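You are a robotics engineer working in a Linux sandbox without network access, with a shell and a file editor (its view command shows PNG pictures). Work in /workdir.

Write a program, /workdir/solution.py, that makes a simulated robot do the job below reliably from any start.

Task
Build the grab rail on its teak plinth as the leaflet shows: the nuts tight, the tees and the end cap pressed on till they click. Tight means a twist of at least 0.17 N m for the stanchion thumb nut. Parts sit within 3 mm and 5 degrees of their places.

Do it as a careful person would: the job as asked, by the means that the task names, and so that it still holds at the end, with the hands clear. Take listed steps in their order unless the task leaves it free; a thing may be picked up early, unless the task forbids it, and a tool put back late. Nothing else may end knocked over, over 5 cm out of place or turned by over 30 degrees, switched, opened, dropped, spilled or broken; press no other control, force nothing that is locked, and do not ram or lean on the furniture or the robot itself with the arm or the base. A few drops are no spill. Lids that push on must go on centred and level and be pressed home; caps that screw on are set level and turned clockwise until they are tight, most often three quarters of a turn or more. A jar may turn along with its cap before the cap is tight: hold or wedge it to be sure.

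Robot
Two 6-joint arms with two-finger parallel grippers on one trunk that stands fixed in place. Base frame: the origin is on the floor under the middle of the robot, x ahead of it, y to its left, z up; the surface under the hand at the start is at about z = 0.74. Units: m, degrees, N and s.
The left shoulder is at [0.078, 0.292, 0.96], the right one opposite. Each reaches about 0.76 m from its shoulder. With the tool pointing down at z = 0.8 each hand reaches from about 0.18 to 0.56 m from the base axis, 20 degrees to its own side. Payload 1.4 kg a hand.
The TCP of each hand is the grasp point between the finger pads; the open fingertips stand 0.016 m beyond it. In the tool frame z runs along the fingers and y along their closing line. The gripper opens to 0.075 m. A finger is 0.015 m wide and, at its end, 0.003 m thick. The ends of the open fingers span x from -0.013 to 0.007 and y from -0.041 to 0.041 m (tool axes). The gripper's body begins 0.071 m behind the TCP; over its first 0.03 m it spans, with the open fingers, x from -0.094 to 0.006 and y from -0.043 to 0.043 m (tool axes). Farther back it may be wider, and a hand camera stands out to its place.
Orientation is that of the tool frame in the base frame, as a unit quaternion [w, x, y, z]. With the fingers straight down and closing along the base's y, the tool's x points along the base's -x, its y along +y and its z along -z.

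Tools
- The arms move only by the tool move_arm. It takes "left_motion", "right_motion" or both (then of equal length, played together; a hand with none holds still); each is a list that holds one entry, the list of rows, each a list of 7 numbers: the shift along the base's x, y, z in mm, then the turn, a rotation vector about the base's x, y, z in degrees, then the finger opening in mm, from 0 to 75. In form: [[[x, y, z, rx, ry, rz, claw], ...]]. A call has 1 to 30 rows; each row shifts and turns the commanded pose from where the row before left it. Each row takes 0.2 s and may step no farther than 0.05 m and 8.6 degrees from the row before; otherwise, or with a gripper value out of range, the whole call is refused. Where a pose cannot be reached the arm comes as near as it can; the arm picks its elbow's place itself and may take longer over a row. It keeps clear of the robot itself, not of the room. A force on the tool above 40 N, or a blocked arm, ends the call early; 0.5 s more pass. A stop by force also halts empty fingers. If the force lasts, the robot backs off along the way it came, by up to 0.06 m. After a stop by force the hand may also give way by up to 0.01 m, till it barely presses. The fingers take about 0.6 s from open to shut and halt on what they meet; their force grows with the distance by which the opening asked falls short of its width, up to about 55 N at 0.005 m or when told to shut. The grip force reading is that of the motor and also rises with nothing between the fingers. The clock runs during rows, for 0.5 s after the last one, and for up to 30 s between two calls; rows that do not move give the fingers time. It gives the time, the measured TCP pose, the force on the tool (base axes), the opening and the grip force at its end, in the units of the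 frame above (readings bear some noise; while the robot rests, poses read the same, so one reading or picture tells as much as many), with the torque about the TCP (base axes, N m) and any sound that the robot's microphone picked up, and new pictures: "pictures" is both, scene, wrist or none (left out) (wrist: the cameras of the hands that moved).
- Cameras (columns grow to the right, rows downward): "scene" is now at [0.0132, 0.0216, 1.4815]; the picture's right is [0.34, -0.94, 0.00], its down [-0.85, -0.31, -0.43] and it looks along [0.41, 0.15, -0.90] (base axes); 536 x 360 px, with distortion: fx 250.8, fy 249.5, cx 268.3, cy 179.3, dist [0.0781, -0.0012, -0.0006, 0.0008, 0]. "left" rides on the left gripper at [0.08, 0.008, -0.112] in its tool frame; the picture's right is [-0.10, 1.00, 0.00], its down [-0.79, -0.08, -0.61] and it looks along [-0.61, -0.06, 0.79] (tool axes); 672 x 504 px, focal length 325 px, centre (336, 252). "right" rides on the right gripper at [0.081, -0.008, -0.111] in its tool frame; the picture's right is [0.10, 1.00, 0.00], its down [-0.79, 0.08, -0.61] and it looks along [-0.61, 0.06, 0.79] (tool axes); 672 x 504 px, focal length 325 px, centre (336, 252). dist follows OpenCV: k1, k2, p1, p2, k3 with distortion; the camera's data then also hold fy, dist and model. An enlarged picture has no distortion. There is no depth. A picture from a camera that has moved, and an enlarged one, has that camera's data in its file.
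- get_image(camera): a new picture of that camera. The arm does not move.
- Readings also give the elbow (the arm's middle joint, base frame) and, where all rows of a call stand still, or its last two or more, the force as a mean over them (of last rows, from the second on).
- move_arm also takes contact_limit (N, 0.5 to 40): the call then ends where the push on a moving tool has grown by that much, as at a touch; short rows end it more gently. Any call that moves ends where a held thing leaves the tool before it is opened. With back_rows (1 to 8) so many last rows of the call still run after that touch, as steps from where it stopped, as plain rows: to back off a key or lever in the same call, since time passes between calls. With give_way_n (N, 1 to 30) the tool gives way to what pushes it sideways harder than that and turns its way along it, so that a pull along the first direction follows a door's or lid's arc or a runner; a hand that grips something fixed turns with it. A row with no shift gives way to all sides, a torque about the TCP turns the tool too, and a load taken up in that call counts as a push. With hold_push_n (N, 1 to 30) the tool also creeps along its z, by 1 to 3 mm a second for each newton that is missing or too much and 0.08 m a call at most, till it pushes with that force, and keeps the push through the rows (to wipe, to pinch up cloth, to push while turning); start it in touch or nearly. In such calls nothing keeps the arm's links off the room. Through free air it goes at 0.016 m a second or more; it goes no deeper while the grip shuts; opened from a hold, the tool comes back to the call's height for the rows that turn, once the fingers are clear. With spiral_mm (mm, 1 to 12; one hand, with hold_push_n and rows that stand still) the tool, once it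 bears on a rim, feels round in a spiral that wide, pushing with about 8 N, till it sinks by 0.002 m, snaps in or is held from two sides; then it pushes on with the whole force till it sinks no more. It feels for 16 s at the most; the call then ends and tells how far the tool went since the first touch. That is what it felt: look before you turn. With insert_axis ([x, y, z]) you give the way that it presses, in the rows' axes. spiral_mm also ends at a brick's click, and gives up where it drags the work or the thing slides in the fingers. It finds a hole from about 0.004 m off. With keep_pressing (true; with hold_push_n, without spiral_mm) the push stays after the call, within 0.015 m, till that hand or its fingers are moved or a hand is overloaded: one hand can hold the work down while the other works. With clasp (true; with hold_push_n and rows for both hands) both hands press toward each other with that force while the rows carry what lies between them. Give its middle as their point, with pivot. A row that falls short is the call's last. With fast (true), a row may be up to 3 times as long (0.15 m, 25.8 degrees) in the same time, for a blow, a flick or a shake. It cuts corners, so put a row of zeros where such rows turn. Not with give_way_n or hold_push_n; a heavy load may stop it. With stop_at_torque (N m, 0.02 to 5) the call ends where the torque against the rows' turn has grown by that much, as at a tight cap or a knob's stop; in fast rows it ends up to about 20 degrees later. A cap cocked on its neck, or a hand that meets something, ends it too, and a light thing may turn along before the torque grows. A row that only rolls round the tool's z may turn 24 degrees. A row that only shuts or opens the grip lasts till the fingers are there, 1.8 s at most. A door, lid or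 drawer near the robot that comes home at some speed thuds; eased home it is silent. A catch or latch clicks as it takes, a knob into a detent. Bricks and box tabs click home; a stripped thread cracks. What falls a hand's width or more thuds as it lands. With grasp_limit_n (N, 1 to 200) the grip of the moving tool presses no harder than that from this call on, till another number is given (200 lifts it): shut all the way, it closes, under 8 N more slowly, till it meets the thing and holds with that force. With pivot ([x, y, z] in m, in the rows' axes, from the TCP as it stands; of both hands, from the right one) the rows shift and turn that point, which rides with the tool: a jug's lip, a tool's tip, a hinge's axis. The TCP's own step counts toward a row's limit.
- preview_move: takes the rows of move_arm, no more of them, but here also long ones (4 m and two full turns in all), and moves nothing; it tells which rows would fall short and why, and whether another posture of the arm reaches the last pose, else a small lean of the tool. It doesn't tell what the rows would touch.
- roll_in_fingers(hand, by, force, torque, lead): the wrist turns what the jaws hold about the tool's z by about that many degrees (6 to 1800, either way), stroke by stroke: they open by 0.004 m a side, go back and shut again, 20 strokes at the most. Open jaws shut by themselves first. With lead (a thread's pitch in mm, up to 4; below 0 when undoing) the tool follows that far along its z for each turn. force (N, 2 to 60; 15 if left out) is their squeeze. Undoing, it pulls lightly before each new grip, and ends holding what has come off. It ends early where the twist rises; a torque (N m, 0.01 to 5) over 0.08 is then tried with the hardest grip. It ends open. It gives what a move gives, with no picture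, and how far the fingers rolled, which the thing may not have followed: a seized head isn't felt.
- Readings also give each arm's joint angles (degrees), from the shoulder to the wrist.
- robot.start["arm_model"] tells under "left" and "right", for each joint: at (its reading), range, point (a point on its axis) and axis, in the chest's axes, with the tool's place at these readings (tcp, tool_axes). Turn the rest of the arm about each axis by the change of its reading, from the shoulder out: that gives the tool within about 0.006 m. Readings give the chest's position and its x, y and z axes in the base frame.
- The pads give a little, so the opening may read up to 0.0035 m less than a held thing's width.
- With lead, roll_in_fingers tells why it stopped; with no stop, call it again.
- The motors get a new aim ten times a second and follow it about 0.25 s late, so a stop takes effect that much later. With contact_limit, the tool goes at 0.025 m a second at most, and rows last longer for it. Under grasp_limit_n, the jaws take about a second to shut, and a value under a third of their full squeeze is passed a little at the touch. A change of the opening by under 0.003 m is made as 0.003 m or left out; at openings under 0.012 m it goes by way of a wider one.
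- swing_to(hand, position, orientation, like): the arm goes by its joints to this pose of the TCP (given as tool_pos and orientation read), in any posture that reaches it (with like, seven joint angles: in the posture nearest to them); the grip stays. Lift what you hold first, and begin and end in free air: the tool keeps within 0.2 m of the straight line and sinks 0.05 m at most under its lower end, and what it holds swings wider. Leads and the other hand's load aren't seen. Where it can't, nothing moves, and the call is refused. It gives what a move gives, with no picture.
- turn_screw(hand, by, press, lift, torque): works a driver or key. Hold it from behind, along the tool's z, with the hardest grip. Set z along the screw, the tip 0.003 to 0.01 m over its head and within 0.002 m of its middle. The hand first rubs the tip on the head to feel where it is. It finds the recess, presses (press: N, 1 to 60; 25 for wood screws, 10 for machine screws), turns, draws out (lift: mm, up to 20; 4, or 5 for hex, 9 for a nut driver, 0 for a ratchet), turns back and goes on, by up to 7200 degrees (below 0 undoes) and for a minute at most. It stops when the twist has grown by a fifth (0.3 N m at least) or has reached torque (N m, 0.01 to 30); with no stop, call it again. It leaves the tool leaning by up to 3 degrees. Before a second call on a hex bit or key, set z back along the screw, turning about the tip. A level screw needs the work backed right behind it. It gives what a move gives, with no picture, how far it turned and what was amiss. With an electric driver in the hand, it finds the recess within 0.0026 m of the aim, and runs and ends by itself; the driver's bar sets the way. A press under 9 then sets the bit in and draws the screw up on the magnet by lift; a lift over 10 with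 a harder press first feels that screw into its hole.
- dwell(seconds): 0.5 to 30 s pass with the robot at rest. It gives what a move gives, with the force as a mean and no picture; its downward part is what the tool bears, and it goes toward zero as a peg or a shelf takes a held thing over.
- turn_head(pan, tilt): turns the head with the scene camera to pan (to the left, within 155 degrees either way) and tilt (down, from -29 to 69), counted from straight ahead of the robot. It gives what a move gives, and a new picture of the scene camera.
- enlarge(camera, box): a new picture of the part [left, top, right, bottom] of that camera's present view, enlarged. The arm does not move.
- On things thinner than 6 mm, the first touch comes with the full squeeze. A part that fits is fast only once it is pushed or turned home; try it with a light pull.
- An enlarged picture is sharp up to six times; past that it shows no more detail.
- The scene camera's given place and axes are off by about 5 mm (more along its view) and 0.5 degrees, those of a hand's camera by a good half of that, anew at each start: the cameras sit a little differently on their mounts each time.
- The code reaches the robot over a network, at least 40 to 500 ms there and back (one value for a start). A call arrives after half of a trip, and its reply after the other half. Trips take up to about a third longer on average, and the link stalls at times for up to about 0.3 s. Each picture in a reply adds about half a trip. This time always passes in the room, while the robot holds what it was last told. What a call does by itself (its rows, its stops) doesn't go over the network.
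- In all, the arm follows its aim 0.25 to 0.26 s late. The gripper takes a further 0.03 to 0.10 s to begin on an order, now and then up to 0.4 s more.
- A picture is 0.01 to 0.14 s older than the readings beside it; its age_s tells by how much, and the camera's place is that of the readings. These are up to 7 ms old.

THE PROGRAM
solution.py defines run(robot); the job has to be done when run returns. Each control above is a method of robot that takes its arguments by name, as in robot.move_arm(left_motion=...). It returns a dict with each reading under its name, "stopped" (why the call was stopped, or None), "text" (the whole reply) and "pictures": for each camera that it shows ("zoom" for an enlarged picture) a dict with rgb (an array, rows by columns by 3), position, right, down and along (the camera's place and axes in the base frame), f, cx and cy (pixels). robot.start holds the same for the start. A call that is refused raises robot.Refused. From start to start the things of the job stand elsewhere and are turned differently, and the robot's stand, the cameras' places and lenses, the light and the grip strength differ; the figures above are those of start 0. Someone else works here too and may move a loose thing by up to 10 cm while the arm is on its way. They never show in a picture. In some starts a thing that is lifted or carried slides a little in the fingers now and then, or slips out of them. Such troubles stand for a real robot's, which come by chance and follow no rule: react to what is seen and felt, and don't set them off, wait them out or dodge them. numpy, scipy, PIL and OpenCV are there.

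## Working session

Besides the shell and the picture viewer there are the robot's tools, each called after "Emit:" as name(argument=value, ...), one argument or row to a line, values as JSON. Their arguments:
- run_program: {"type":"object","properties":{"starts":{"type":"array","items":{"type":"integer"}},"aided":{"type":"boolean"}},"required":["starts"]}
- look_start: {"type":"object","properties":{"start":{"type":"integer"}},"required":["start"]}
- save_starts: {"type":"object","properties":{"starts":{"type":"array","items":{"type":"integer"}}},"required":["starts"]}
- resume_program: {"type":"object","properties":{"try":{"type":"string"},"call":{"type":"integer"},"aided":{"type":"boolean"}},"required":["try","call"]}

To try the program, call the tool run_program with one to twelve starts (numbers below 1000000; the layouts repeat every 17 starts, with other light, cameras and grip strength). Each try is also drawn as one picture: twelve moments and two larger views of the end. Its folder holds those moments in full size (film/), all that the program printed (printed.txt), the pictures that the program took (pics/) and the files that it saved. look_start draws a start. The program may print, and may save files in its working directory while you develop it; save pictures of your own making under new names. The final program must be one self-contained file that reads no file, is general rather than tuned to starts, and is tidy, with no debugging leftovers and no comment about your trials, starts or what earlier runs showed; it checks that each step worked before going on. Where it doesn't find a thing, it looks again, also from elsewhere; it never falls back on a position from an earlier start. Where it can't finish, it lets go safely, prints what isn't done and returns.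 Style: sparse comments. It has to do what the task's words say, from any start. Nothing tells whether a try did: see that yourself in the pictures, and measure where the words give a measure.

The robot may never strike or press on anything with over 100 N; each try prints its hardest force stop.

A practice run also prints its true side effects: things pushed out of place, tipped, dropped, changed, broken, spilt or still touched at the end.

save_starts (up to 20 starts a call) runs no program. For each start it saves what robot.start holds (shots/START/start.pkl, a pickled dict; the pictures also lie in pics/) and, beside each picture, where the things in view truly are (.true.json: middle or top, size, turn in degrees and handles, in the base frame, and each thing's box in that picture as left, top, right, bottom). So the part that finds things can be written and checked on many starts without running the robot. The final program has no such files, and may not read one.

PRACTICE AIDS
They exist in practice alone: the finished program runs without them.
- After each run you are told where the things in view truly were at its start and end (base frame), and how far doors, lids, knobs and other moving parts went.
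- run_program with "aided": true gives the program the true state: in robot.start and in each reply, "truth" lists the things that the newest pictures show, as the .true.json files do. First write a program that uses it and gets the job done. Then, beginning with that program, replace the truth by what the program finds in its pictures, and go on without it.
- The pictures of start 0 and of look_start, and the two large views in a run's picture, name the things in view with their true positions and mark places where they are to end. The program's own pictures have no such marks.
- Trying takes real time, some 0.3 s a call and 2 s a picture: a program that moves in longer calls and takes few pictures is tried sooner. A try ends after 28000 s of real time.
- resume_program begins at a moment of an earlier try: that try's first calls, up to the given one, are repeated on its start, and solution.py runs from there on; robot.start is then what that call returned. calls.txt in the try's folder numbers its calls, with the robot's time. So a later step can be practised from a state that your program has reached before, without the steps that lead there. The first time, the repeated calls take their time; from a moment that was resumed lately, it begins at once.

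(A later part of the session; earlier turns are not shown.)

```bash
cd /workdir && cat src/d_arm.py; cat dev/pv.py; ls runs/076_start214/pics | sed -n '1,400p' | tr '\n' ' ' | cut -c1-3000
```

```text
# ---------------------------------------------------------------- arms

JOINTS = [0, 1, 3, 4, 5, 6]
UPRIGHT = np.array([0, 0, 90, 90, 90, 0]) * DEG
SMALL = 40 * MM
# An elbow that is bent less than EASY degrees is unsteady; it is used down to STRETCHED only at need.
EASY, STRETCHED = 34, 17
STIFFNESS = np.array([80, 80, 80, 20, 15, 15])
DEAD_BAND = np.array([0.24, 0.6, 0.42, 0.37, 0.44, 0.34]) * DEG
# Calibration of an arm: joint offsets, joint play, sag under load, camera mount, arm base.
CALIBRATION = np.r_[[0] * 6, np.array([0.2, 0.1, 0.1, 0.1, 0.12, 0.14]) * DEG, np.array([0.03, 0.03, 0.4]) * DEG, [0] * 12]
CALIBRATION_SPREAD = np.r_[[2 * DEG] * 6, [0.08 * DEG] * 6, np.array([0.06, 0.06, 0.3]) * DEG,
                           2 * MM, 2 * MM, 3.5 * MM, [0.3 * DEG] * 3, [1.5 * MM] * 3, [0.2 * DEG] * 3]


def from_quaternion(w, x, y, z):
    return Rotation.from_quat([x, y, z, w]).as_matrix()


class Arm:
    """Kinematics of one arm. Joint angles are those that the motors read; poses are true ones."""

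    def __init__(self, name, start):
        model, chest = start['arm_model'][name], np.array(start['chest position'])
        self.name = name
        self.limits = np.radians(model['range'])[JOINTS].T
        self.set_zero(np.radians(model['at'])[JOINTS], np.array(model['axis'])[JOINTS], np.array(model['point'])[JOINTS] + chest,
                      pose(model['tcp'] + chest, Rotation.from_matrix(np.array(model['tool_axes']).T).as_matrix()))
        self.lens = View(start['pictures'][name])
        self.mount = inv(self.home) @ self.lens.pose
        self.q = self.zero
        home, axes, points = self.chain(UPRIGHT)
        self.set_zero(UPRIGHT, axes, points, home)
        self.calibration = CALIBRATION.copy()
        self.hold()
        self.motion, self.sides, self.lag, self.run_ups = np.zeros(6), np.ones(6), np.zeros(6), 0
        self.claw, self.width = 75.0, start[name + '_width'] / MM
        self.force, self.torque = np.zeros(3), np.zeros(3)
        self.load, self.busy, self.way_out = None, False, EZ
        self.weight, self.weight_at, self.drift = 0.0, np.zeros(3), np.zeros(6)

    def hold(self):
        """Takes the present pose for the commanded one, which is about right after a stop."""
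        self.aim, self.command, self.in_step = self.q.copy(), self.chain(self.q)[0], False

    def set_zero(self, zero, axes, points, home):
        self.zero, self.axes, self.points, self.home = zero, axes / np.linalg.norm(axes, axis=1)[:, None], points, home
        self.screws = np.zeros((6, 4, 4))
        for screw, axis, point in zip(self.screws, self.axes, points):
            screw[:3, :3], screw[:3, 3] = np.cross(np.eye(3), axis), np.cross(point, axis)
        self.wrist = np.r_[points[5, :2], points[4, 2]]

    def chain(self, q):
        """Tool pose, joint axes and joint points of an ideal arm."""
        angle = (q - self.zero)[..., None, None]
        steps = np.eye(4) + np.sin(angle) * self.screws + (1 - np.cos(angle)) * (self.screws @ self.screws)
        for i in range(1, 6):
            steps[..., i, :, :] = steps[..., i - 1, :, :] @ steps[..., i, :, :]
        axes = (steps[..., :3, :3] @ self.axes[..., None])[..., 0]
        points = (steps[..., :3, :3] @ self.points[..., None])[..., 0] + steps[..., :3, 3]
        return steps[..., 5, :, :] @ self.home, axes, points

    def jacobian(self, q, point):
        _, axes, points = self.chain(q)
        return np.vstack([np.cross(axes, point - points).T, axes.T])

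    def bend(self, q, motion, calibration):
        """True minus read joint angles."""
        T, axes, points = self.chain(q + calibration[:6])
        masses = [(1.3, (points[..., 1, :] + points[..., 2, :]) / 2), (1.0, (points[..., 2, :] + points[..., 3, :]) / 2),
                  (0.45, points[..., 4, :]), (0.4, points[..., 5, :]), (0.6, points[..., 5, :] + 0.04 * T[..., :3, 2])]
        torque = np.zeros(q.shape)
        for last, (mass, centre) in enumerate(masses, 2):
            arm = centre[..., None, :] - points
            torque[..., :last] += 9.8 * mass * (axes[..., 1] * arm[..., 0] - axes[..., 0] * arm[..., 1])[..., :last]
        sag = np.r_[0, calibration[12:15], calibration[14], 0]
        return calibration[:6] + calibration[6:12] * np.clip(torque / 0.12 - motion, -1, 1) + sag * torque

    def true_chain(self, q, motion=0.0, calibration=None):
        calibration = self.calibration if calibration is None else calibration
        T, _, points = self.chain(q + self.bend(q, motion, calibration))
        base = shift(*self.points[0]) @ twist(calibration[21:]) @ shift(*-self.points[0])
        return base @ T, apply(base, points)

    def tool(self):
        return self.true_chain(self.q, self.motion)[0]

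    def camera_mount(self, calibration=None):
        return self.mount @ twist((self.calibration if calibration is None else calibration)[15:21])

    def camera(self, calibration=None):
        return self.true_chain(self.q, self.motion, calibration)[0] @ self.camera_mount(calibration)

    def solve(self, T, motion=0.0):
        """Joint angles for tool poses; NaN where the arm is too short."""
        T = shift(*self.points[0]) @ inv(twist(self.calibration[21:])) @ shift(*-self.points[0]) @ T @ inv(self.home)
        wrist = T[..., :3, :3] @ self.wrist + T[..., :3, 3] - self.points[0]
        azimuth = np.arctan2(wrist[..., 1], wrist[..., 0])
        rows = (T[..., 0, :3] + 1j * T[..., 1, :3]) * np.exp(-1j * azimuth)[..., None]
        R = np.stack([rows.real, rows.imag, T[..., 2, :3]], -2)
        pitch, lean = np.arctan2(R[..., 0, 2], R[..., 2, 2]), -np.arcsin(np.clip(R[..., 1, 2], -1, 1))
        roll = np.arctan2(R[..., 1, 0], R[..., 1, 1])
        # In the arm's plane, points are complex numbers: height + i * reach.
        shoulder, elbow, knuckle, end = ((p - self.points[0]) @ (1j, 0, 1) for p in (*self.points[1:4], self.wrist))
        span = wrist[..., 2] + 1j * np.hypot(wrist[..., 0], wrist[..., 1]) - (end - knuckle) * np.exp(1j * pitch) - shoulder
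        upper, fore = elbow - shoulder, knuckle - elbow
        cosine = (abs(span) ** 2 - abs(upper) ** 2 - abs(fore) ** 2) / (2 * abs(upper) * abs(fore))
        fold = np.arccos(np.where(abs(cosine) < 1, cosine, np.nan)) - np.angle(fore / upper)
        lift = np.angle(span * np.conj(upper + fore * np.exp(1j * fold)))
        q = UPRIGHT + np.stack([azimuth * self.axes[0, 2], lift, fold, wrap(pitch - lift - fold, 2 * math.pi),
                                lean * self.axes[4, 0], roll * self.axes[5, 2]], -1)
        return q - self.bend(q - self.calibration[:6], motion, self.calibration)

    def room(self, q, stretched=STRETCHED):
        """Degrees left to the nearest joint limit or to a stretched elbow."""
        low = np.r_[self.limits[0, :2], stretched * DEG, self.limits[0, 3:]]
        return np.nan_to_num(np.minimum(q - low, self.limits[1] - q).min(-1) / DEG, nan=-99)

    def read(self, reply):
        q = np.radians(reply[self.name + '_joint angles'])[JOINTS]
        T = self.chain(q)[0]
        weight = np.repeat([1 / (0.1 * MM), 1 / (0.04 * DEG)], 3)
        J = self.jacobian(q, T[:3, 3]) * weight[:, None]
        error = gap(T, pose(reply[self.name + '_tool_pos'], from_quaternion(*reply[self.name + '_orientation']))) * weight
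        self.follow(q + np.linalg.solve(J.T @ J + np.eye(6) / (0.03 * DEG) ** 2, J.T @ error))
        self.width = reply[self.name + '_width'] / MM
        self.force, self.torque = np.array(reply[self.name + '_ft_force']), np.array(reply[self.name + '_ft_torque'])

    def follow(self, q):
        """Keeps track of the side of its play on which each joint lies."""
        self.motion = np.clip(self.motion + (q - self.q) / np.maximum(self.calibration[6:12], 0.05 * DEG), -1, 1)
        self.q = q

    def middle(self):
        """The angles that give the present pose with each joint in the middle of its play."""
        return self.q + self.bend(self.q, self.motion, self.calibration) - self.bend(self.q, 0.0, self.calibration)

    def lead(self, path):
        """Aims that make the joints follow a path, in spite of friction and play."""
        side, last, sides = np.zeros(6), self.middle(), []
        for q in path:
            side = np.where(np.abs(q - last) > 0.04 * DEG, np.sign(q - last), side)
            last = np.where(np.abs(q - last) > 0.04 * DEG, q, last)
            sides.append(side)
        sides = np.array(sides)
        return np.where(sides == 0, self.q + np.clip(self.aim - self.q, -DEAD_BAND, DEAD_BAND), self.aims(path, sides))

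    def aims(self, q, sides):
        aims = q + self.bend(q, 0.0, self.calibration) - self.bend(q, sides, self.calibration) + sides * DEAD_BAND
        if self.load:
            T, axes, points = self.chain(q)
            lever = (T @ np.r_[self.weight_at, 1])[..., None, :3] - points
            aims += self.weight * np.cross(axes, lever)[..., 2] / STIFFNESS
        return aims

    def steps(self, waypoints, length, angle):
        """Joint waypoints cut into steps of at most this many mm and degrees."""
        path = []
        for a, b in zip(waypoints[:-1], waypoints[1:]):
            T = self.chain(np.linspace(a, b, 9))[0]
            moves = np.array([gap(A, B) for A, B in zip(T[:-1], T[1:])])
            count = max(8 * np.linalg.norm(moves[:, :3], axis=1).max() / (length * MM),
                        8 * np.linalg.norm(moves[:, 3:], axis=1).max() / (angle * DEG), np.abs(b - a).max() / (1.6 * angle * DEG))
            path += list(np.linspace(a, b, math.ceil(count + 1e-6) + 1)[1:])


class Body:
    """The calls to the robot, with both arms' readings and commanded poses kept up to date."""

    def __init__(self, robot):
        self.robot = robot
        self.arms = self.left, self.right = Arm('left', robot.start), Arm('right', robot.start)
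        self.heard = ''
        self.heed(robot.start)

    def other(self, arm):
        return self.right if arm is self.left else self.left

    def heed(self, reply):
        for arm in self.arms:
            arm.read(reply)
        self.heard += ' '.join(line for line in reply['text'].splitlines() if line.startswith(('sound', 'heard')))
        return reply

    def rows(self, arm, aims):
        """Rows in whole tenths of a mm, as the robot takes them, and the commanded pose that they end at."""
        command, rows = arm.command, []
        for T, opening in zip(arm.chain(aims[:, :6])[0], aims[:, 6]):
            step = gap(command, T) / UNITS
            rows.append([*step[:3].round(1), *step[3:].round(2), opening])
            command = moved(command, rows[-1][:6] * UNITS)
        return np.array(rows), command

    def fit_rows(self, aims, stride):
        """Gives the arms' rows an opening, makes them equal in number, and splits those that are too long."""
        count = max(map(len, aims.values()))
        aims = {arm: np.vstack([rows] + [rows[-1]] * (count - len(rows))) for arm, rows in aims.items()}
        aims = {arm: rows if rows.shape[1] > 6 else np.c_[rows, [arm.claw] * count] for arm, rows in aims.items()}
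        rows = np.array([self.rows(arm, rows)[0] for arm, rows in aims.items()]) / stride
        size = np.maximum(np.linalg.norm(rows[..., :3], axis=-1) / 48, np.linalg.norm(rows[..., 3:6], axis=-1) / 8.3).max(0)
        at = np.concatenate([k + np.linspace(0, 1, int(n) + 2)[1:] for k, n in enumerate(size)])
        return {arm: np.array([np.interp(at, np.arange(count + 1), column) for column in np.vstack([[*arm.aim, rows[0, 6]], rows]).T]).T
                for arm, rows in aims.items()}, len(at)

    def play(self, aims, **options):
        """Sends each arm's rows of aims (six angles, perhaps an opening); raises Stopped if the robot ends the call early."""
        aims, count = self.fit_rows(aims, 3 if options.get('fast') else 1)
        for first in range(0, count, 30):
            part = {arm: rows[first:first + 30] for arm, rows in aims.items()}
            sent = {arm: self.rows(arm, rows) for arm, rows in part.items()}
            reply = self.robot.move_arm(**{arm.name + '_motion': [rows.tolist()] for arm, (rows, _) in sent.items()}, **options)
            for arm, rows in part.items():
                arm.claw = rows[-1, 6]
                if not reply['stopped']:
                    for aim in rows[:-1, :6] if np.abs(rows[:, :6] - arm.q).max() > 3 * DEG else []:
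                        arm.follow(aim)
                    arm.aim, arm.command = rows[-1, :6], sent[arm][1]
            self.heed(reply)
            if reply['stopped']:
                self.stop(reply['stopped'])
            for arm, rows in part.items():
                if f'{arm.name} hand out of reach' in reply['text']:
                    self.regain_step(arm)
                    if np.abs(arm.q - rows[-1, :6]).max() > 8 * DEG:
                        raise Stopped(f'the {arm.name} arm did not get there')

    def stop(self, why):
        """A stop changes the commanded poses of both arms."""
        for arm in self.arms:
            arm.hold()
        raise Stopped(why)

    def regain_step(self, arm):
        """Makes the commanded pose known again."""
        arm.hold()
        x, y, z, w = Rotation.from_matrix(arm.command[:3, :3]).as_quat()
        with contextlib.suppress(self.robot.Refused):
            self.heed(self.robot.swing_to(hand=arm.name, position=arm.command[:3, 3].tolist(), orientation=[w, x, y, z]))
            arm.in_step = True

    def follow(self, arm, waypoints, length=42, angle=7, rest=0):
        path = arm.steps([arm.middle(), *waypoints], length, angle)
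        aims = arm.lead(path)
        self.play({arm: np.vstack([aims] + [aims[-1]] * rest)})

    def look_at(self, arm, thing, margin=14 * MM):
        """A picture of a thing by a hand's camera; of a small thing, an enlarged one."""
        middle = apply(arm.tool() @ thing.grip if thing is arm.load else thing.pose, thing.shape.middle)
        return self.look(arm, middle, 0.85 * thing.shape.radius + margin) if thing.shape.radius < SMALL else self.look(arm)

    def look(self, arm, point=None, radius=0.0):
        """A picture of a hand's camera, or an enlarged one of all within a radius of a point."""
        if arm.q[2] < EASY * DEG and self.heed(self.robot.dwell(seconds=1.5))['stopped']:
            self.stop('the stretched arm was overloaded')
        if point is None:
            view = View(self.robot.get_image(camera=arm.name)['pictures'][arm.name])
        else:
            size, point = arm.lens.size, apply(inv(arm.camera()), point)
            half = size * np.clip(arm.lens.f * radius / point[2] / size[1], 1 / 8, 1 / 2)
            centre = np.clip(arm.lens.project(point), half, size - half)
            view = View(self.robot.enlarge(camera=arm.name, box=[*map(int, centre - half), *map(int, centre + half)])['pictures']['zoom'])
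        T = view.pose @ inv(arm.mount)
        now = arm.chain(arm.q)[0]
        J = arm.jacobian(arm.q, now[:3, 3])
        arm.follow(arm.q + np.linalg.solve(J.T @ J + 1e-4 * np.eye(6), J.T @ gap(now, T)))
        view.pose = arm.camera()
        return view
# python3 dev/pv.py RUN scale cols call...   : pictures by call number
exec(open('/workdir/dev/off.py').read())
import os
run=sys.argv[1]; ims=[]
calls=[int(c[0]) for c in (l.split() for l in open(f'/workdir/runs/{run}/calls.txt')) if len(c)>3 and c[3] in('get_image','enlarge','turn_head')]
want=[]
for a in sys.argv[4:]:
    f=a.startswith('f'); a=a.lstrip('f'); lo,hi=(a.split('-')+[a])[:2]; want+=[(c,f) for c in calls if int(lo)<=c<=int(hi)]
for c,f in want:
    p=f'/workdir/runs/{run}/fits/{c:04d}.jpg'
    im=np.array(Image.open(p)) if f and os.path.exists(p) else view_of(run,c).rgb.astype(np.uint8).copy()
    im=cv2.resize(im,(672,504)) if im.shape[0]>520 else im
    cv2.putText(im,str(c),(8,30),0,1,(255,0,0),2); ims.append(im)
sheet2(ims,int(sys.argv[3]),float(sys.argv[2]))
000_left.json 000_left.png 000_right.json 000_right.png 000_scene.json 000_scene.png 007_scene.json 007_scene.png 008_zoom.json 008_zoom.png 009_zoom.json 009_zoom.png 010_zoom.json 010_zoom.png 011_zoom.json 011_zoom.png 012_zoom.json 012_zoom.png 013_zoom.json 013_zoom.png 016_left.json 016_left.png 018_left.json 018_left.png 021_left.json 021_left.png 023_left.json 023_left.png 026_left.json 026_left.png 030_right.json 030_right.png 032_right.json 032_right.png 035_right.json 035_right.png 037_right.json 037_right.png 040_right.json 040_right.png 042_scene.json 042_scene.png 043_zoom.json 043_zoom.png 044_zoom.json 044_zoom.png 045_zoom.json 045_zoom.png 046_zoom.json 046_zoom.png 047_zoom.json 047_zoom.png 048_zoom.json 048_zoom.png 051_left.json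 051_left.png 053_left.json 053_left.png 056_left.json 056_left.png 063_left.json 063_left.png 066_left.json 066_left.png 068_left.json 068_left.png 070_left.json 070_left.png 075_left.json 075_left.png 077_left.json 077_left.png 081_right.json 081_right.png 085_left.json 085_left.png 088_left.json 088_left.png 093_left.json 093_left.png 096_left.json 096_left.png 098_left.json 098_left.png 100_left.json 100_left.png 105_left.json 105_left.png 107_left.json 107_left.png 109_left.json 109_left.png 112_left.json 112_left.png 117_scene.json 117_scene.png 118_zoom.json 118_zoom.png 119_zoom.json 119_zoom.png 120_zoom.json 120_zoom.png 121_zoom.json 121_zoom.png 122_zoom.json 122_zoom.png 123_zoom.json 123_zoom.png 126_left.json 126_left.png 128_left.json 128_left.png 130_left.json 130_left.png 132_left.json 132_left.png 138_left.json 138_left.png 140_left.json 140_left.png 142_left.json 142_left.png 145_left.json 145_left.png 149_left.json 149_left.png 153_right.json 153_right.png 155_right.json 155_right.png 157_right.json 157_right.png 164_right.json 164_right.png 166_right.json 166_right.png 168_right.json 168_right.png 170_right.json 170_right.png 173_right.json 173_right.png 175_right.json 175_right.png 179_right.json 179_right.png 183_zoom.json 183_zoom.png 185_zoom.json 185_zoom.png 187_zoom.json 187_zoom.png 194_left.json 194_left.png 195_zoom.json 195_zoom.png 197_left.json 197_left.png 198_zoom.json 198_zoom.png 200_left.json 200_left.png 201_zoom.json 201_zoom.png 203_left.json 203_left.png 207_left.json 207_left.png 208_zoom.json 208_zoom.png 210_left.json 210_left.png 227_left.json 227_left.png 242_left.json 242_left.png 256_left.json 256_left.png 257_zoom.json 257_zoom.png 259_zoom.json 259_zoom.png 261_zoom.json 261_zoom.png 263_zoom.json 263_zoom.png 270_left.json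 270_left.png 271_zoom.json 271_zoom.png 273_left.json 273_left.png 274_zoom.json 274_zoom.png 276_left.json 276_left.png 278_left.json 278_left.png 280_left.json 280_left.png 281_zoom.json 281_zoom.png 283_left.json 283_left.png 284_zoom.json 284_zoom.png 286_left.json 286_left.png 289_left.json 289_left.png 290_zoom.json 290_zoom.png 293_left.json 293_left.png 309_left.json 309_left.png 324_left.json 324_left.png 337_left.json 3
```

```bash
cd /workdir && sed -n '466,515p' runs/076_start214/calls.txt | cut -c1-200; grep -n "^\[\(47[0-9]\|48[01]\|49[0-9]\|50[0-9]\|51[0-9]\) " runs/076_start214/all.txt | grep -v "   fit" | cut -c1-330; head -3 runs/076_start214/moves.txt | cut -c1-300; awk '$1>=468 && $1<=482 || $1>=500 && $1<=510' runs/076_start214/moves.txt | cut -c1-260
```

```text
466 1014.9 s enlarge
467 1017.5 s move_arm
468 1020.4 s move_arm
469 1022.1 s move_arm
470 1023.2 s move_arm
471 1030.2 s move_arm
472 1032.2 s move_arm
473 1034.7 s move_arm
474 1036.2 s move_arm
475 1037.3 s move_arm
476 1038.8 s move_arm
477 1055.5 s move_arm
478 1057.2 s move_arm
479 1058.1 s swing_to
480 1059.0 s move_arm
481 1067.5 s move_arm
482 1068.7 s turn_head
483 1069.0 s enlarge
484 1069.3 s enlarge
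485 1069.6 s enlarge
486 1070.0 s enlarge
487 1070.3 s enlarge
488 1070.6 s enlarge
489 1083.9 s move_arm
490 1084.1 s get_image
491 1084.7 s enlarge
492 1089.7 s move_arm
493 1089.9 s enlarge
494 1092.6 s move_arm
495 1092.9 s enlarge
496 1096.6 s move_arm
497 1096.9 s enlarge
498 1099.5 s move_arm
499 1102.0 s move_arm
500 1104.3 s move_arm
501 1106.0 s move_arm
502 1107.1 s move_arm
503 1108.8 s move_arm
504 1111.1 s move_arm
505 1112.7 s move_arm
506 1113.6 s move_arm
507 1115.1 s move_arm
508 1129.4 s move_arm
509 1130.3 s swing_to
510 1131.3 s move_arm
511 1132.2 s swing_to
512 1133.3 s move_arm
513 1138.1 s move_arm
514 1139.3 s turn_head
515 1139.6 s enlarge
1072:[472 1032s]    travel left tee [-0.2  1.  -1.6  1.5  0.9 -0.3] [-23.6  69.7  52.8  48.9  47.6  95. ]
1073:[473 1035s]    run 1 [-1.4  1.4 -2.9] [ 10. -31.  33.  45. -60.  24.]
1074:[476 1039s] TROUBLE set_tee Failed no clear way for the left arm @ set_tee>bring>fetch>approach>travel>route>route 
1075:[478 1057s] REPLY move_arm the left forearm leant on something, up to 11 N @ 
1076:[479 1058s] REPLY swing_to the left forearm leant on something, up to 10 N @ 
1077:[480 1059s] REPLY move_arm the left forearm leant on something, up to 9 N @ 
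1078:[481 1068s] REPLY move_arm the left forearm leant on something, up to 9 N @ 
1079:[481 1068s]    travel left None [ 0.2 -0.1 -0.3 -0.3 -0.3 -0.2] [  0. -55. 138.   8.  90.   0.]
1177:[491 1084s] ADOPT tee False
1178:[492 1090s]    travel left None [-0.2  0.1  0.3 -0.2  0.2 -0.1] [-21.3  67.9  38.5  66.2  65.7  95.3]
1197:[493 1090s]    ways tee [0.62, 0.19, 0.29]
1198:[494 1093s]    travel left None [-0.2  0.5 -0.6  0.3  0.2  0.1] [-22.5  66.6  44.2  61.7  65.7  95.6]
1217:[495 1093s]    ways tee [0.8, 0.22, 0.29]
1218:[496 1097s]    run 1 [-1.2 -0.9 -3.4] [  2.  -8. -71. -55.  20.   3.]
1225:[497 1097s]    ways tee [0.89]
1226:[498 1100s]    run 2 [-1.3 -0.5 -2.5] [  4.  -5. -53. -31.  11.   7.]
1227:[499 1102s] pick tee [ 0.6 -1.6  3.8] [-0.7  0.3  1.4] [-19.6  68.2  50.4  52.4  66.   98.5]
1228:[500 1104s]    run 3 [1.  0.6 2.4] [ -8.  23.  24.  14. -36.  -1.]
1229:[500 1104s] pick again [1.  0.6 2.4] [0.6 0.3 0.8]
1230:[503 1109s]    travel left tee [-0.   0.8 -0.  -0.4  0.7 -0.1] [-22.2  48.2  85.2  48.2  66.6  74.2]
1231:[504 1111s]    run 1 [-1.3 -0.4 -3.1] [-15.  -7. -44. -52. -53. -24.]
1232:[508 1129s] REPLY move_arm stopped in row 29 (left hand): the force on the tool passed its limit at 40 N (the readings are from after the stop); the commanded pose is now the measured one @ 
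1233:[508 1129s] TROUBLE set_tee Stopped stopped in row 29 (left hand): the force on the tool passed its limit at 40 N (the readings are from after the stop); the commanded pose is now the measured one @ set_tee>bring>fetch>approach>travel>follow>play>stop 
1234:[513 1138s]    travel left None [-0.4 -0.5 -0.9  1.9  0.2 -0.2] [  0. -55. 138.   8.  90.   0.]
1 l [-0.1, -55.2, 0.0, 137.9, 8.4, 89.7, -0.1] [0.3379, 0.2998, 1.153] [1.0, -1.0, 3.1] 0.075 ROWS 13 
2 l [0.0, -55.3, 0.0, 137.9, 8.4, 89.7, 0.0] [0.3377, 0.2996, 1.1532] [0.2, -0.2, -0.9] 0.075 ROWS 0 
3 r [1.6, -42.5, 0.0, 100.5, 3.1, 90.6, 0.1] [0.3095, -0.2947, 1.413] [0.7, -2.9, 3.5] 0.075 ROWS 30 
468 l [-3.9, 58.4, 0.0, 71.4, 14.8, 109.2, 28.7] [0.6346, 0.3736, 0.7717] [-6.9, -0.5, 2.2] 0.0545 ROWS 11 
469 l [-4.0, 58.5, 0.0, 71.1, 14.8, 108.8, 28.3] [0.6355, 0.3739, 0.772] [-2.4, -0.5, 1.0] 0.039 ROWS 1 
470 l [-4.0, 57.4, 0.0, 70.9, 18.6, 108.8, 28.4] [0.6254, 0.3733, 0.7766] [-1.2, 0.5, -3.2] 0.039 ROWS 2 
471 l [-11.8, 58.3, 0.0, 50.2, 51.4, 51.5, 107.1] [0.6452, 0.2834, 0.9153] [-5.3, -0.7, -1.6] 0.039 ROWS 30 
472 l [-23.9, 70.6, 0.0, 51.2, 50.4, 48.5, 94.7] [0.6074, 0.3863, 0.8016] [4.1, 1.9, -0.9] 0.039 ROWS 6 
473 l [-23.7, 71.8, 0.0, 52.6, 47.4, 48.2, 94.8] [0.6073, 0.3832, 0.7872] [-0.6, 1.0, 0.9] 0.039 ROWS 9 
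474 l [-23.6, 72.0, 0.0, 53.4, 45.7, 46.6, 95.4] [0.609, 0.3808, 0.7866] [3.0, 2.6, 2.0] 0.039 ROWS 4 
475 l [-23.5, 72.0, 0.0, 53.4, 45.6, 46.6, 95.5] [0.6093, 0.3797, 0.7866] [0.0, 0.2, 1.3] 0.049 ROWS 1 
476 l [-26.9, 69.6, 0.0, 52.0, 52.9, 46.4, 91.2] [0.5937, 0.4067, 0.8114] [-2.0, -1.4, -2.0] 0.049 ROWS 4 
477 l [-27.0, 69.4, 0.0, 51.3, 53.7, 46.4, 90.8] [0.5947, 0.4075, 0.8162] [-2.8, -1.2, -0.2] 0.059 ROWS 1 
478 l [-28.7, 68.9, 0.0, 47.1, 62.7, 46.7, 86.4] [0.5807, 0.4185, 0.8369] [4.7, 1.8, -2.6] 0.059 ROWS 4 
479 r [0.3, -54.9, 0.0, 138.0, 7.8, 91.1, 0.0] [0.3395, -0.3018, 1.1532] [0.4, 0.5, -0.6] 0.0331 ROWS 0 
480 r [0.3, -54.9, 0.0, 138.0, 7.8, 91.1, 0.0] [0.3395, -0.3018, 1.1532] [-0.5, 0.5, 0.6] 0.0431 ROWS 1 
481 l [0.1, -55.1, 0.0, 137.7, 7.7, 89.7, -0.1] [0.3385, 0.2987, 1.1574] [1.1, 1.3, 0.8] 0.059 ROWS 29 
500 l [-19.6, 68.4, 0.0, 50.3, 52.1, 66.3, 98.6] [0.613, 0.384, 0.7873] [0.6, 0.3, 0.8] 0.055 ROWS 8 
501 l [-19.7, 68.4, 0.0, 50.3, 52.1, 66.2, 98.7] [0.6126, 0.3838, 0.7868] [0.6, 1.2, 1.2] 0.0394 ROWS 1 
502 l [-19.6, 66.9, 0.0, 50.1, 54.7, 66.5, 98.7] [0.609, 0.3827, 0.7996] [7.1, 2.5, -3.3] 0.0394 ROWS 2 
503 l [-22.1, 49.0, 0.0, 85.2, 47.9, 67.3, 74.2] [0.4854, 0.3615, 0.7952] [5.4, 2.2, -3.5] 0.0394 ROWS 5 
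504 l [-22.0, 50.1, 0.0, 86.3, 45.1, 67.2, 74.5] [0.4858, 0.3601, 0.7826] [-1.6, -1.4, -0.1] 0.0394 ROWS 8 
505 l [-22.1, 50.6, 0.0, 86.3, 44.8, 66.5, 74.4] [0.4861, 0.3597, 0.7805] [-1.7, -0.7, 0.9] 0.0394 ROWS 4 
506 l [-22.1, 50.7, 0.0, 86.3, 44.6, 66.3, 74.4] [0.4865, 0.3593, 0.78] [-3.4, -1.4, 1.4] 0.0494 ROWS 1 
507 l [-24.3, 47.7, 0.0, 83.3, 52.0, 66.7, 72.1] [0.4813, 0.3759, 0.8132] [-0.4, 0.2, -1.2] 0.0494 ROWS 4 
508 l [34.7, 55.5, 0.0, 31.6, 49.8, 12.6, 3.8] [0.395, -0.1304, 1.0741] [0.4, -0.7, -3.4] 0.0554 ROWS 30 [[[-2.0, -1.0, 1.3, -0.09, 0.22, 0.1, 55.0], [17.9, -24.6, 3.7, -1.8, -4.11, -5.18, 55.0], [14.5, -20.0, 11.4, -1.04, -4.09, -4.66, 55.0], [12.9, -21.1, 11
509 l [34.6, 53.9, 0.0, 32.0, 48.5, 12.5, 4.0] [0.3944, -0.1294, 1.0867] [-4.9, 2.2, -0.2] 0.0554 ROWS 0 
510 l [34.7, 55.6, 0.0, 31.3, 49.8, 12.5, 4.0] [0.3955, -0.1302, 1.0741] [5.7, -2.6, 2.4] 0.0654 ROWS 1 
```

```bash
cd /workdir && python3 dev/pv.py 076_start214 0.7 3 460-466 482-483 505-509 2>&1 | tail -3
```

```text
(no output)
```

View /workdir/pics/m.png

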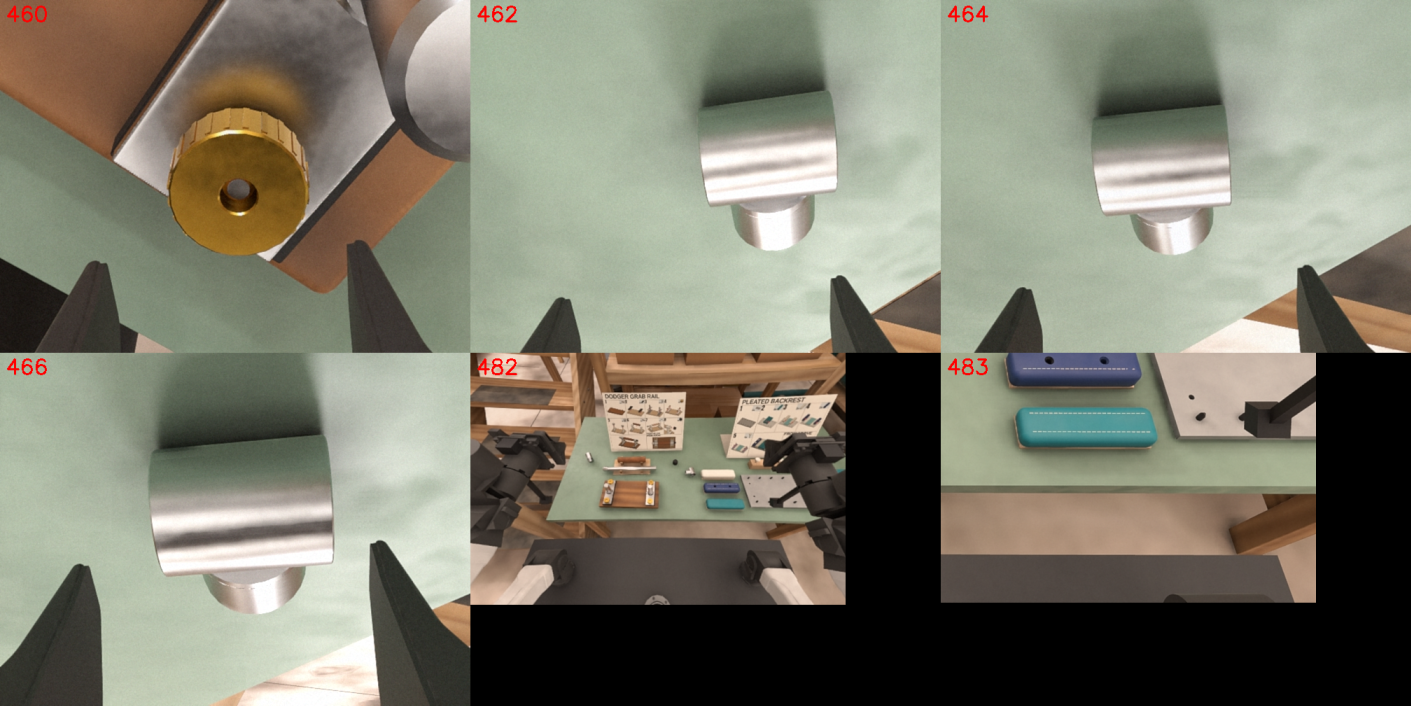

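```bash
cd /workdir && cat dev/off.py | head -60; cat dev/mk.sh; wc -l dev/mock.py; grep -n "STAIR\|ROBOT_PLATE\|ROBOT_MAST" src/b_shapes.py src/f_survey.py; cat dev/res.sh; ls dev | tr '\n' ' '
```

```text
# offline world from a saved start
exec(open('/workdir/dev/v.py').read())
sys.path.insert(0,'/workdir/dev'); from lay import things as lay_things
_h=open('/workdir/dev/harness.py').read(); exec(_h[_h.index('NAMES='):_h.index('class Spy')])
def note(*a): pass
def lag_log(*a): pass
class Dummy:
    def __init__(s,st): s.start=st
def offline(s):
    st=pickle.load(open(f'/workdir/shots/{s}/start.pkl','rb')); h=Hands(Dummy(st))
    T={}
    for k in (s,s+17):
        for t in lay_things(k): T[t['name'],tuple(np.round(t['centre'],2))]=t
    h.world.things=[Thing(NAMES[t['name']],truth_pose(t)) for t in T.values() if t['name'] in NAMES]
    for t in T.values():
        if t['name'].startswith(('teal','blue')):
            c=np.array(t['centre'])[:2]-(.085*t['name'].startswith('blue'),0); h.world.corner=c-(.07,-.813)
            h.world.clutter=[Shape([Solid(box((c[0]/MM-35,c[0]/MM+205),(c[1]/MM-88,c[1]/MM+88),(740,778)))])]
    if not h.world.all('rest'): h.world.things.append(Thing('rest',h.world.all('grip')[0].pose@shift(-.029,0,-.029)))
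    if not h.world.all('leaflet'): h.world.things.append(Thing('leaflet',h.world.all('rest')[0].pose@shift(.2,.04,0)))
    for a in h.arms: a.q=PARK.copy(); a.aim=PARK.copy(); a.width=75
    return h
def mount(h,names):
    for name,z in (('pad',23),('stanchion',31),('tee',RAIL_HEIGHT)):
        if name in names:
            h.world.things=[t for t in h.world.things if t.name!=name]
            for side in SIDES:
                t=Thing(name,FLAT); t.seat=shift(0,side*.1,z*MM); h.world.things.append(t)
    h.world.settle()
def load(path):
    class U(pickle.Unpickler):
        def persistent_load(s,k): return KINDS[k[6:]] if k.startswith('KINDS:') else globals()[k]
    h=U(open('/workdir/runs/'+path,'rb')).load()[1]; h.__dict__.setdefault('stretched',17); h.world.__dict__.setdefault('upset',False)
    for t in h.world.things: t.__dict__.setdefault('origin',t.pose); t.kind=KINDS[t.name]; t.shape=t.kind.shape
    return h
def built(s,names=('pad','stanchion','tee')):
    h=offline(s); h.__class__=Job; w=h.world
    if w.plinth.pose[0,3]<.29:
        dx=min(.298,w.all('rest')[0].pose[0,3]-.052-.072+.03)-w.plinth.pose[0,3]; w.plinth.pose=pose((w.plinth.pose[0,3]+dx,w.plinth.pose[1,3],TABLE))
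        for n in('rest','tube','grip'): w.all(n)[0].pose[0,3]+=.02
    w.all('leaflet')[0].pose=pose((w.corner[0]+.47,w.plinth.pose[1,3]+.0,TABLE))
    w.things=[t for t in w.things if t.name!='nut']
    mount(h,names); return h
def replay(h,run,pic):
    """Puts the arm where a saved picture was taken; gives its view."""
    j=json.load(open(f'/workdir/runs/{run}/pics/{pic}.json')); j['rgb']=np.array(Image.open(f'/workdir/runs/{run}/pics/{pic}.png').convert('RGB')); v=View(j)
    a=h.left if 'left' in pic else h.right; c=a.calibration; a.calibration=c*0; a.q=a.solve(v.pose@inv(a.mount)); a.calibration=c; a.motion=np.zeros(6); v.pose=a.camera(); return a,v
def pic_of(run,call):
    calls=[l.split() for l in open(f'/workdir/runs/{run}/calls.txt')]; calls=[int(c[0]) for c in calls if len(c)>3 and c[3] in('get_image','enlarge','turn_head')]
    files=sorted((f.split('/')[-1][:-4] for f in glob.glob(f'/workdir/runs/{run}/pics/*.png')),key=lambda f:int(f.split('_')[0]))
    return files[len(files)-len(calls)+calls.index(call)]
def view_of(run,call):
    pic=pic_of(run,call); j=json.load(open(f'/workdir/runs/{run}/pics/{pic}.json')); j['rgb']=np.array(Image.open(f'/workdir/runs/{run}/pics/{pic}.png').convert('RGB')); return View(j)
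def crop(v,box,s,fits=()):
    im=cv2.resize(v.rgb.astype(np.uint8)[box[1]:box[3],box[0]:box[2]],None,fx=s,fy=s,interpolation=cv2.INTER_CUBIC)
    for fit in fits:
        uv=v.project(apply(fit.seen,fit.points)); e=fit.errors(fit.x)
        for p,ee,ww in zip(uv,e,fit.weight):
            cv2.circle(im,tuple((((p-box[:2]+.5)*s-.5)*16).astype(int)),28,(0,255,0) if ww>.3 and abs(ee)<2*fit.scale else (255,0,255),-1,cv2.LINE_AA,4)
    return im
#!/bin/bash
cd /workdir; export OMP_NUM_THREADS=1; (python3 dev/mock.py "$@" 0 1 2 3 4 5 6 7 8 > /tmp/m1.txt 2>&1 & python3 dev/mock.py "$@" 9 10 11 12 13 14 15 16 > /tmp/m2.txt 2>&1; wait); cat /tmp/m1.txt /tmp/m2.txt | grep -v 'is built' | sed -E 's/RELAY //g; s/\. +/ /g; s/\.\]/]/g; s/ corner.*//' | paste -sd' ' | sed 's/LAYOUT/\n/g' | cut -c1-${W:-260}
84 dev/mock.py
src/b_shapes.py:124:ROBOT_PLATE = Shape([Solid(box((-70, 155.5), (-408, 408), (870, 893)), 'any')])
src/b_shapes.py:125:ROBOT_MAST = Shape([Solid(box((-100, 20), (-45, 45), (893, 1550)))])
src/b_shapes.py:127:STAIR = Shape([Solid(box((-25, 35), (25, 85), (-740, 340))),
src/f_survey.py:42:        self.hidden = [(ROBOT_PLATE, FLAT, 3 * MM)] + [(shape, T, 5 * MM) for arm in world.arms for shape, T, _ in world.arm_shapes(arm, arm.q, arm.claw)]
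src/f_survey.py:46:            self.open &= ~self.cover(shape, T, 4 if shape is ROBOT_PLATE else 8)
src/f_survey.py:66:        front, half, height = ROBOT_PLATE.high
src/f_survey.py:149:                for shape, seat in [(Shape(PLINTH.solids[1:]), FLAT), (ROBOT_PLATE, inv(T))] + [(thing.shape, thing.seat) for thing in mounted]:
src/f_survey.py:223:        inside = self.cover(shape, T, 0) & ~self.cover(ROBOT_PLATE, FLAT)
#!/bin/bash
# dev/res.sh RUNPREFIX K [LAST]  : solution.py resumes from checkpoint K, does steps K+1..LAST
cat > /workdir/solution.py <<EOT
import glob,traceback
for _f in sorted(glob.glob('/workdir/src/*.py'))+['/workdir/dev/harness.py']: exec(compile(open(_f).read(),_f,'exec'))
def run(robot):
    h=boot(robot,'$1_start%s/ck_$2.pkl')
    steps=h.steps()[:${3:-99}]; h.steps=lambda: steps
    globals()['_ck']=checkpoint
    def ck(h,k):
        s=h.__dict__.pop('steps'); _ck(h,k); h.steps=s
    globals()['checkpoint']=ck
    h.build($2)
    note('END',[(t['name'],t['centre'],t['yaw']) for t in h.robot.truth if t['name'] in NAMES])
EOT
grep -h "CHECKPOINT $2 " /workdir/runs/$1_start*/notes.txt /dev/null -H | sed 's|/workdir/runs/||'
an2.py armarm.py bl.py build.py cal.pkl cal1.py cal2.py cal3.py drift.py ends.py fing.py fing2.py fing3.py full.py geo1.py geo2.py harness.py held_t.py held_t2.py kin0.py lay.py mk.sh mock.py mock2.py n.sh nut_t.py off.py p1.py p2.py p3.py p4.py p5.py p6.py p_survey.py p_tube.py pic.sh probe_base.py pv.py reach.py reach2.py res.sh rest.py stair.py sub.py sv.py sv2.py sv3.py t.sh t_arm.py t_arm2.py t_ik.py t_survey.py tee_t.py util.py v.py w1.py w2.py w3.py win.py win2.py x1.py x2.py x3.py z1.py z2.py z3.py zo.py zo2.py zs.py 
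```

```bash
cd /workdir && cat dev/mock.py; grep -n "^\[\(47[0-9]\|48[0-9]\|49[0-9]\) " runs/076_start315/all.txt | grep -v "   fit\|   part" | cut -c1-400; awk '$1>=478 && $1<=494' runs/076_start315/moves.txt | cut -c1-200
```

```text
# offline planning test of the whole job: python3 dev/mock.py [-v] [-r seed] layouts...
exec(open('/workdir/dev/off.py').read())
import traceback
VERB='-v' in sys.argv
DEAD_BAND=DEAD_BAND*1e-3; KINDS['tube'].weight=0
LOG=[]
def note(*a):
    if a[0] in('retake','window'): LOG.append(a[0]+' '+' '.join(str(np.round(x,1)) if isinstance(x,np.ndarray) else str(x) for x in a[1:]))
def note_trouble(h,step,e):
    tb=traceback.extract_tb(e.__traceback__)
    print('   TROUBLE',step.__name__,type(e).__name__,e,'@','>'.join(f.name for f in tb[1:]),tb[-1].lineno,flush=True); globals()['TB']=e.__traceback__
def checkpoint(h,k): pass
def nut_truth(n): pass
class Eyes(Sight):
    def plinth(s,arm,view,reach=0,learn=True): s.world.settle(); s.calibrator.views[arm]=s.calibrator.views.get(arm,0)+1; return True
    def loose(s,*a,**k): return True
    def fingers(s,*a): pass
    def seated(s,view,thing,*a): return thing.seat
    def held(s,*a): s.world.settle(); return True
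    def watched(s,*a): s.world.settle(); return True
    def in_tees(s,*a): return True
    def grip_offset(s,v): s.n=getattr(s,'n',0)+1; return -2.5 if s.n==1 else 0
class Mock(Job):
    rows_n=0; low=(99,)
    def play(s,aims,**o):
        for arm,rows in aims.items():
            if arm.room(rows[:,:6]).min()<-1: print('   LIMIT',arm.name,traceback.extract_stack()[-3].name,traceback.extract_stack()[-2].name)
            arm.q=rows[-1,:6].copy(); arm.aim=arm.q.copy(); arm.in_step=True
            if rows.shape[1]>6: arm.claw=rows[-1,6]
            if arm.claw>0: arm.width=arm.claw
            if arm.q[2]<EASY*DEG:
                tag='RELAY LOW '+'>'.join(f.name for f in traceback.extract_stack()[5:-1] if f.name not in('follow','attempt'))[:50]+' '+(arm.load.name if arm.load else '')+' %.0f'%(arm.q[2]/DEG)
                if not LOG or LOG[-1].split()[2].split('>')[:2]!=tag.split()[2].split('>')[:2]: LOG.append(tag)
        s.rows_n+=max(map(len,aims.values()))+3
    def regain_step(s,arm): arm.in_step=True
    def look(s,*a): return type('V',(),dict(pose=FLAT))()
    def set_claw(s,arm,opening,squeeze=200):
        arm.claw=opening; f=sys._getframe(1).f_locals
        arm.width=opening or (f['best'].width if 'best' in f else f['grasp'].width if 'grasp' in f else 6)
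    def survey(s):
        for a in s.arms: s.park(a)
        s.plinth_from_head=s.world.plinth.middle
    def inspect(s): s.park(s.right)
    def press(s,*a):
        for arm,(T,F) in a[0].items(): assert not np.isnan(s.strain(arm,T,F)).any()
        s.heard="snap"
    def pick(s,arm,thing,grasp):
        T=thing.pose@grasp.tool
        LOG.append('pick %s %s lean %.0f q %s'%(thing.name,arm.name,math.degrees(math.acos(min(1,-T[2,2]))),np.round(arm.solve(T)/DEG)))
        super().pick(arm,thing,grasp)
    def put_down(s,arm,place):
        LOG.append('RELAY %s %s'%(arm.load.name,np.round(place[:3,3]/MM))); super().put_down(arm,place)
    def screw(s,nut):
        arm,pitch,first,last=s.stroke_window(nut); note('window',arm.name,pitch,first-last)
        s.park(s.other(arm)); arm.claw=36
        s.travel(arm,arm.solve(shift(z=25*MM)@s.nut_tool(nut,first,pitch))); s.run_up(arm,shift(z=14*MM)@s.nut_tool(nut,first,pitch),-EZ)
        nut.seat=shift(*nut.seat[:2,3],PLATE_TOP*MM); s.advance(arm,s.nut_tool(nut,last,pitch)); s.withdraw(arm); s.rows_n+=600*90/(first-last)
    def shove(s,y): return super().shove(max(y,TUBE_HOME))
    def leave_tube(s): LOG.append('RELAY let go at %.0f'%s.tube_place()); super().leave_tube()
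    def start_tube(s): super().start_tube(); LOG.append('RELAY tube y %.0f x %.1f q6 %.0f room %.0f'%(inv(s.left.load.grip)[1,3]/MM,s.left.load.grip[0,1],s.left.q[5]/DEG,s.left.room(s.left.q)))
    def drag(s,goals):
        w=s.world; super().drag(goals)
        push=apply(goals[0],PLINTH.points)[:,0].max()-apply(w.one('rest').pose,REST.points)[:,0].min()
        for n in('rest','tube','grip'): w.one(n).pose[0,3]+=max(0,push)
    def attempt(s,step,*what,tries=6): return super().attempt(step,*what,tries=1)
    def give_up(s): s.failed=True
def mock(k,seed=0):
    h=offline(k); h.__class__=Mock; h.sight.__class__=Eyes; w=h.world; R=np.random.default_rng(seed*100+k)
    things,w.corner,cl=pickle.load(open(f'/workdir/worlds/{k}.pkl','rb')); w.things=[Thing(*t) for t in things]; w.clutter=[Shape([Solid(c)]) for c in cl]
    for a in h.arms:
        a.calibration[:]=0
        if seed: a.calibration[:6]=R.normal(size=6)*1.6*DEG
    return h
if __name__=='__main__':
    args=[a for a in sys.argv[1:] if a!='-v']; seed=first=0
    while args and args[0][0]=='-':
        if args[0]=='-r': seed=int(args[1])
        if args[0]=='-f': first=int(args[1])
        args=args[2:]
    for k in map(int,args or range(17)):
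        h=mock(k,seed); LOG.clear(); t=time.process_time(); w=h.world
        print('LAYOUT',k,np.round(w.plinth.pose[:2,3]/MM),'corner',np.round(w.corner/MM),{n:len(w.all(n)) for n,l in LOOKS.items() if len(w.all(n))!=l[0]} or '',flush=True)
        h.build(first)
        print('   cpu %.0f s, %.0f s of rows;'%(time.process_time()-t,h.rows_n*.2),'; '.join(l for l in LOG if VERB or l.startswith('RELAY')).replace('; ','\n      ' if VERB else '; '),flush=True)
1010:[471 1062s] REPLY move_arm stopped in row 21 (left hand): the torque grew by the amount asked; the commanded pose is now the measured one @ 
1011:[471 1062s] stroke 15 2198 tq -0.07 w 23.5 1 ('42.0', 65.0)
1016:[477 1067s] nut seat [ 50.9 -99.5  36.7]
1017:[477 1067s] CHECKPOINT 9 477
1018:[478 1075s]    travel left None [-0.5 -0.8  0.1  0.3 -0.6  0. ] [  0. -55. 138.   8.  90.   0.]
1019:[480 1081s]    travel right None [ 0.2  0.  -1.6  0.8  0.2 -0.2] [ 8.7 65.1 38.3 79.5 90.3 90.6]
1024:[481 1081s]    ringed 0.023
1035:[481 1081s]    ways nut [np.float64(0.84), np.float64(0.45), np.float64(0.26)]
1036:[482 1093s]    travel right None [ 0.1 -1.1  2.  -0.   0.2 -0.2] [ 3.8 72.1 38.  74.3 75.3 85.5]
1041:[483 1093s]    ringed 0.015
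1052:[483 1093s]    ways nut [np.float64(0.81), np.float64(0.38), np.float64(0.28)]
1053:[484 1097s]    run 1 [-0.5 -0.  -1.8] [ -5.  -3. -30. -27. -17.   1.]
1058:[485 1097s]    ringed 0.021
1059:[485 1097s]    ways nut [np.float64(0.82)]
1060:[486 1100s] pick nut [0.1 0.5 1.7] [-2.5 -0.3  1.4] [ 4.7 74.1 41.3 68.6 75.  86.6]
1061:[488 1102s] TROUBLE fasten Failed no clear way for the right arm @ fasten>set_nut>bring>travel>route>route 
1062:[491 1137s]    travel right nut [-0.1 -0.  -0.2  0.6  0.2 -0.2] [  0. -55. 138.   8.  90.   0.]
1134:[498 1138s] survey [('plinth', 300, 74, 766), ('leaflet', 634, 83, 872), ('tube', 396, 86, 763), ('grip', 455, 77, 769), ('rest', 427, 77, 755), ('tee', 330, -196, 755), ('tee', 356, 295, 755), ('cap', 447, -78, 753)] [125.9 453. ]
478 l [-0.6, -55.8, 0.0, 138.1, 8.3, 89.4, 0.0] [0.3363, 0.3013, 1.1539] [0.2, -0.8, 1.6] 0.0366 ROWS 20 
479 r [-0.8, -55.5, 0.0, 138.5, 7.9, 89.2, -0.3] [0.3377, -0.3019, 1.1509] [-0.7, 0.8, 0.2] 0.0336 ROWS 0 
480 r [8.8, 65.2, 0.0, 36.7, 80.3, 90.5, 90.4] [0.5504, -0.1809, 0.8388] [-0.9, 0.3, 2.3] 0.0497 ROWS 20 
482 r [3.9, 70.9, 0.0, 40.0, 74.2, 75.5, 85.3] [0.5494, -0.1827, 0.7921] [-7.0, -1.1, 1.1] 0.0497 ROWS 5 
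484 r [4.3, 73.1, 0.0, 39.4, 71.8, 75.4, 85.9] [0.5546, -0.1786, 0.7757] [4.2, -0.6, 0.2] 0.0396 ROWS 9 
486 r [4.7, 74.1, 0.0, 41.3, 68.6, 75.0, 86.6] [0.5541, -0.1737, 0.7588] [-2.5, -0.3, 1.4] 0.0396 ROWS 5 
487 r [4.7, 74.4, 0.0, 40.9, 68.8, 74.9, 86.6] [0.5541, -0.1733, 0.7581] [-6.7, 0.5, 1.2] 0.0232 ROWS 1 
488 r [4.7, 74.1, 0.0, 38.9, 72.6, 74.9, 86.6] [0.5495, -0.1739, 0.7696] [-3.9, -0.1, -1.8] 0.0232 ROWS 2 
489 l [-0.7, -55.9, 0.0, 138.5, 8.2, 89.7, 0.2] [0.3362, 0.3024, 1.1514] [0.0, -0.4, 1.0] 0.0465 ROWS 1 
490 r [4.7, 72.0, 0.0, 33.8, 79.9, 74.9, 86.6] [0.5496, -0.1735, 0.8108] [2.1, 0.2, -2.8] 0.0232 ROWS 4 
491 r [0.0, -55.0, 0.0, 137.8, 8.6, 90.2, -0.2] [0.3383, -0.3011, 1.1522] [0.7, 1.2, 3.7] 0.0232 ROWS 22 
```

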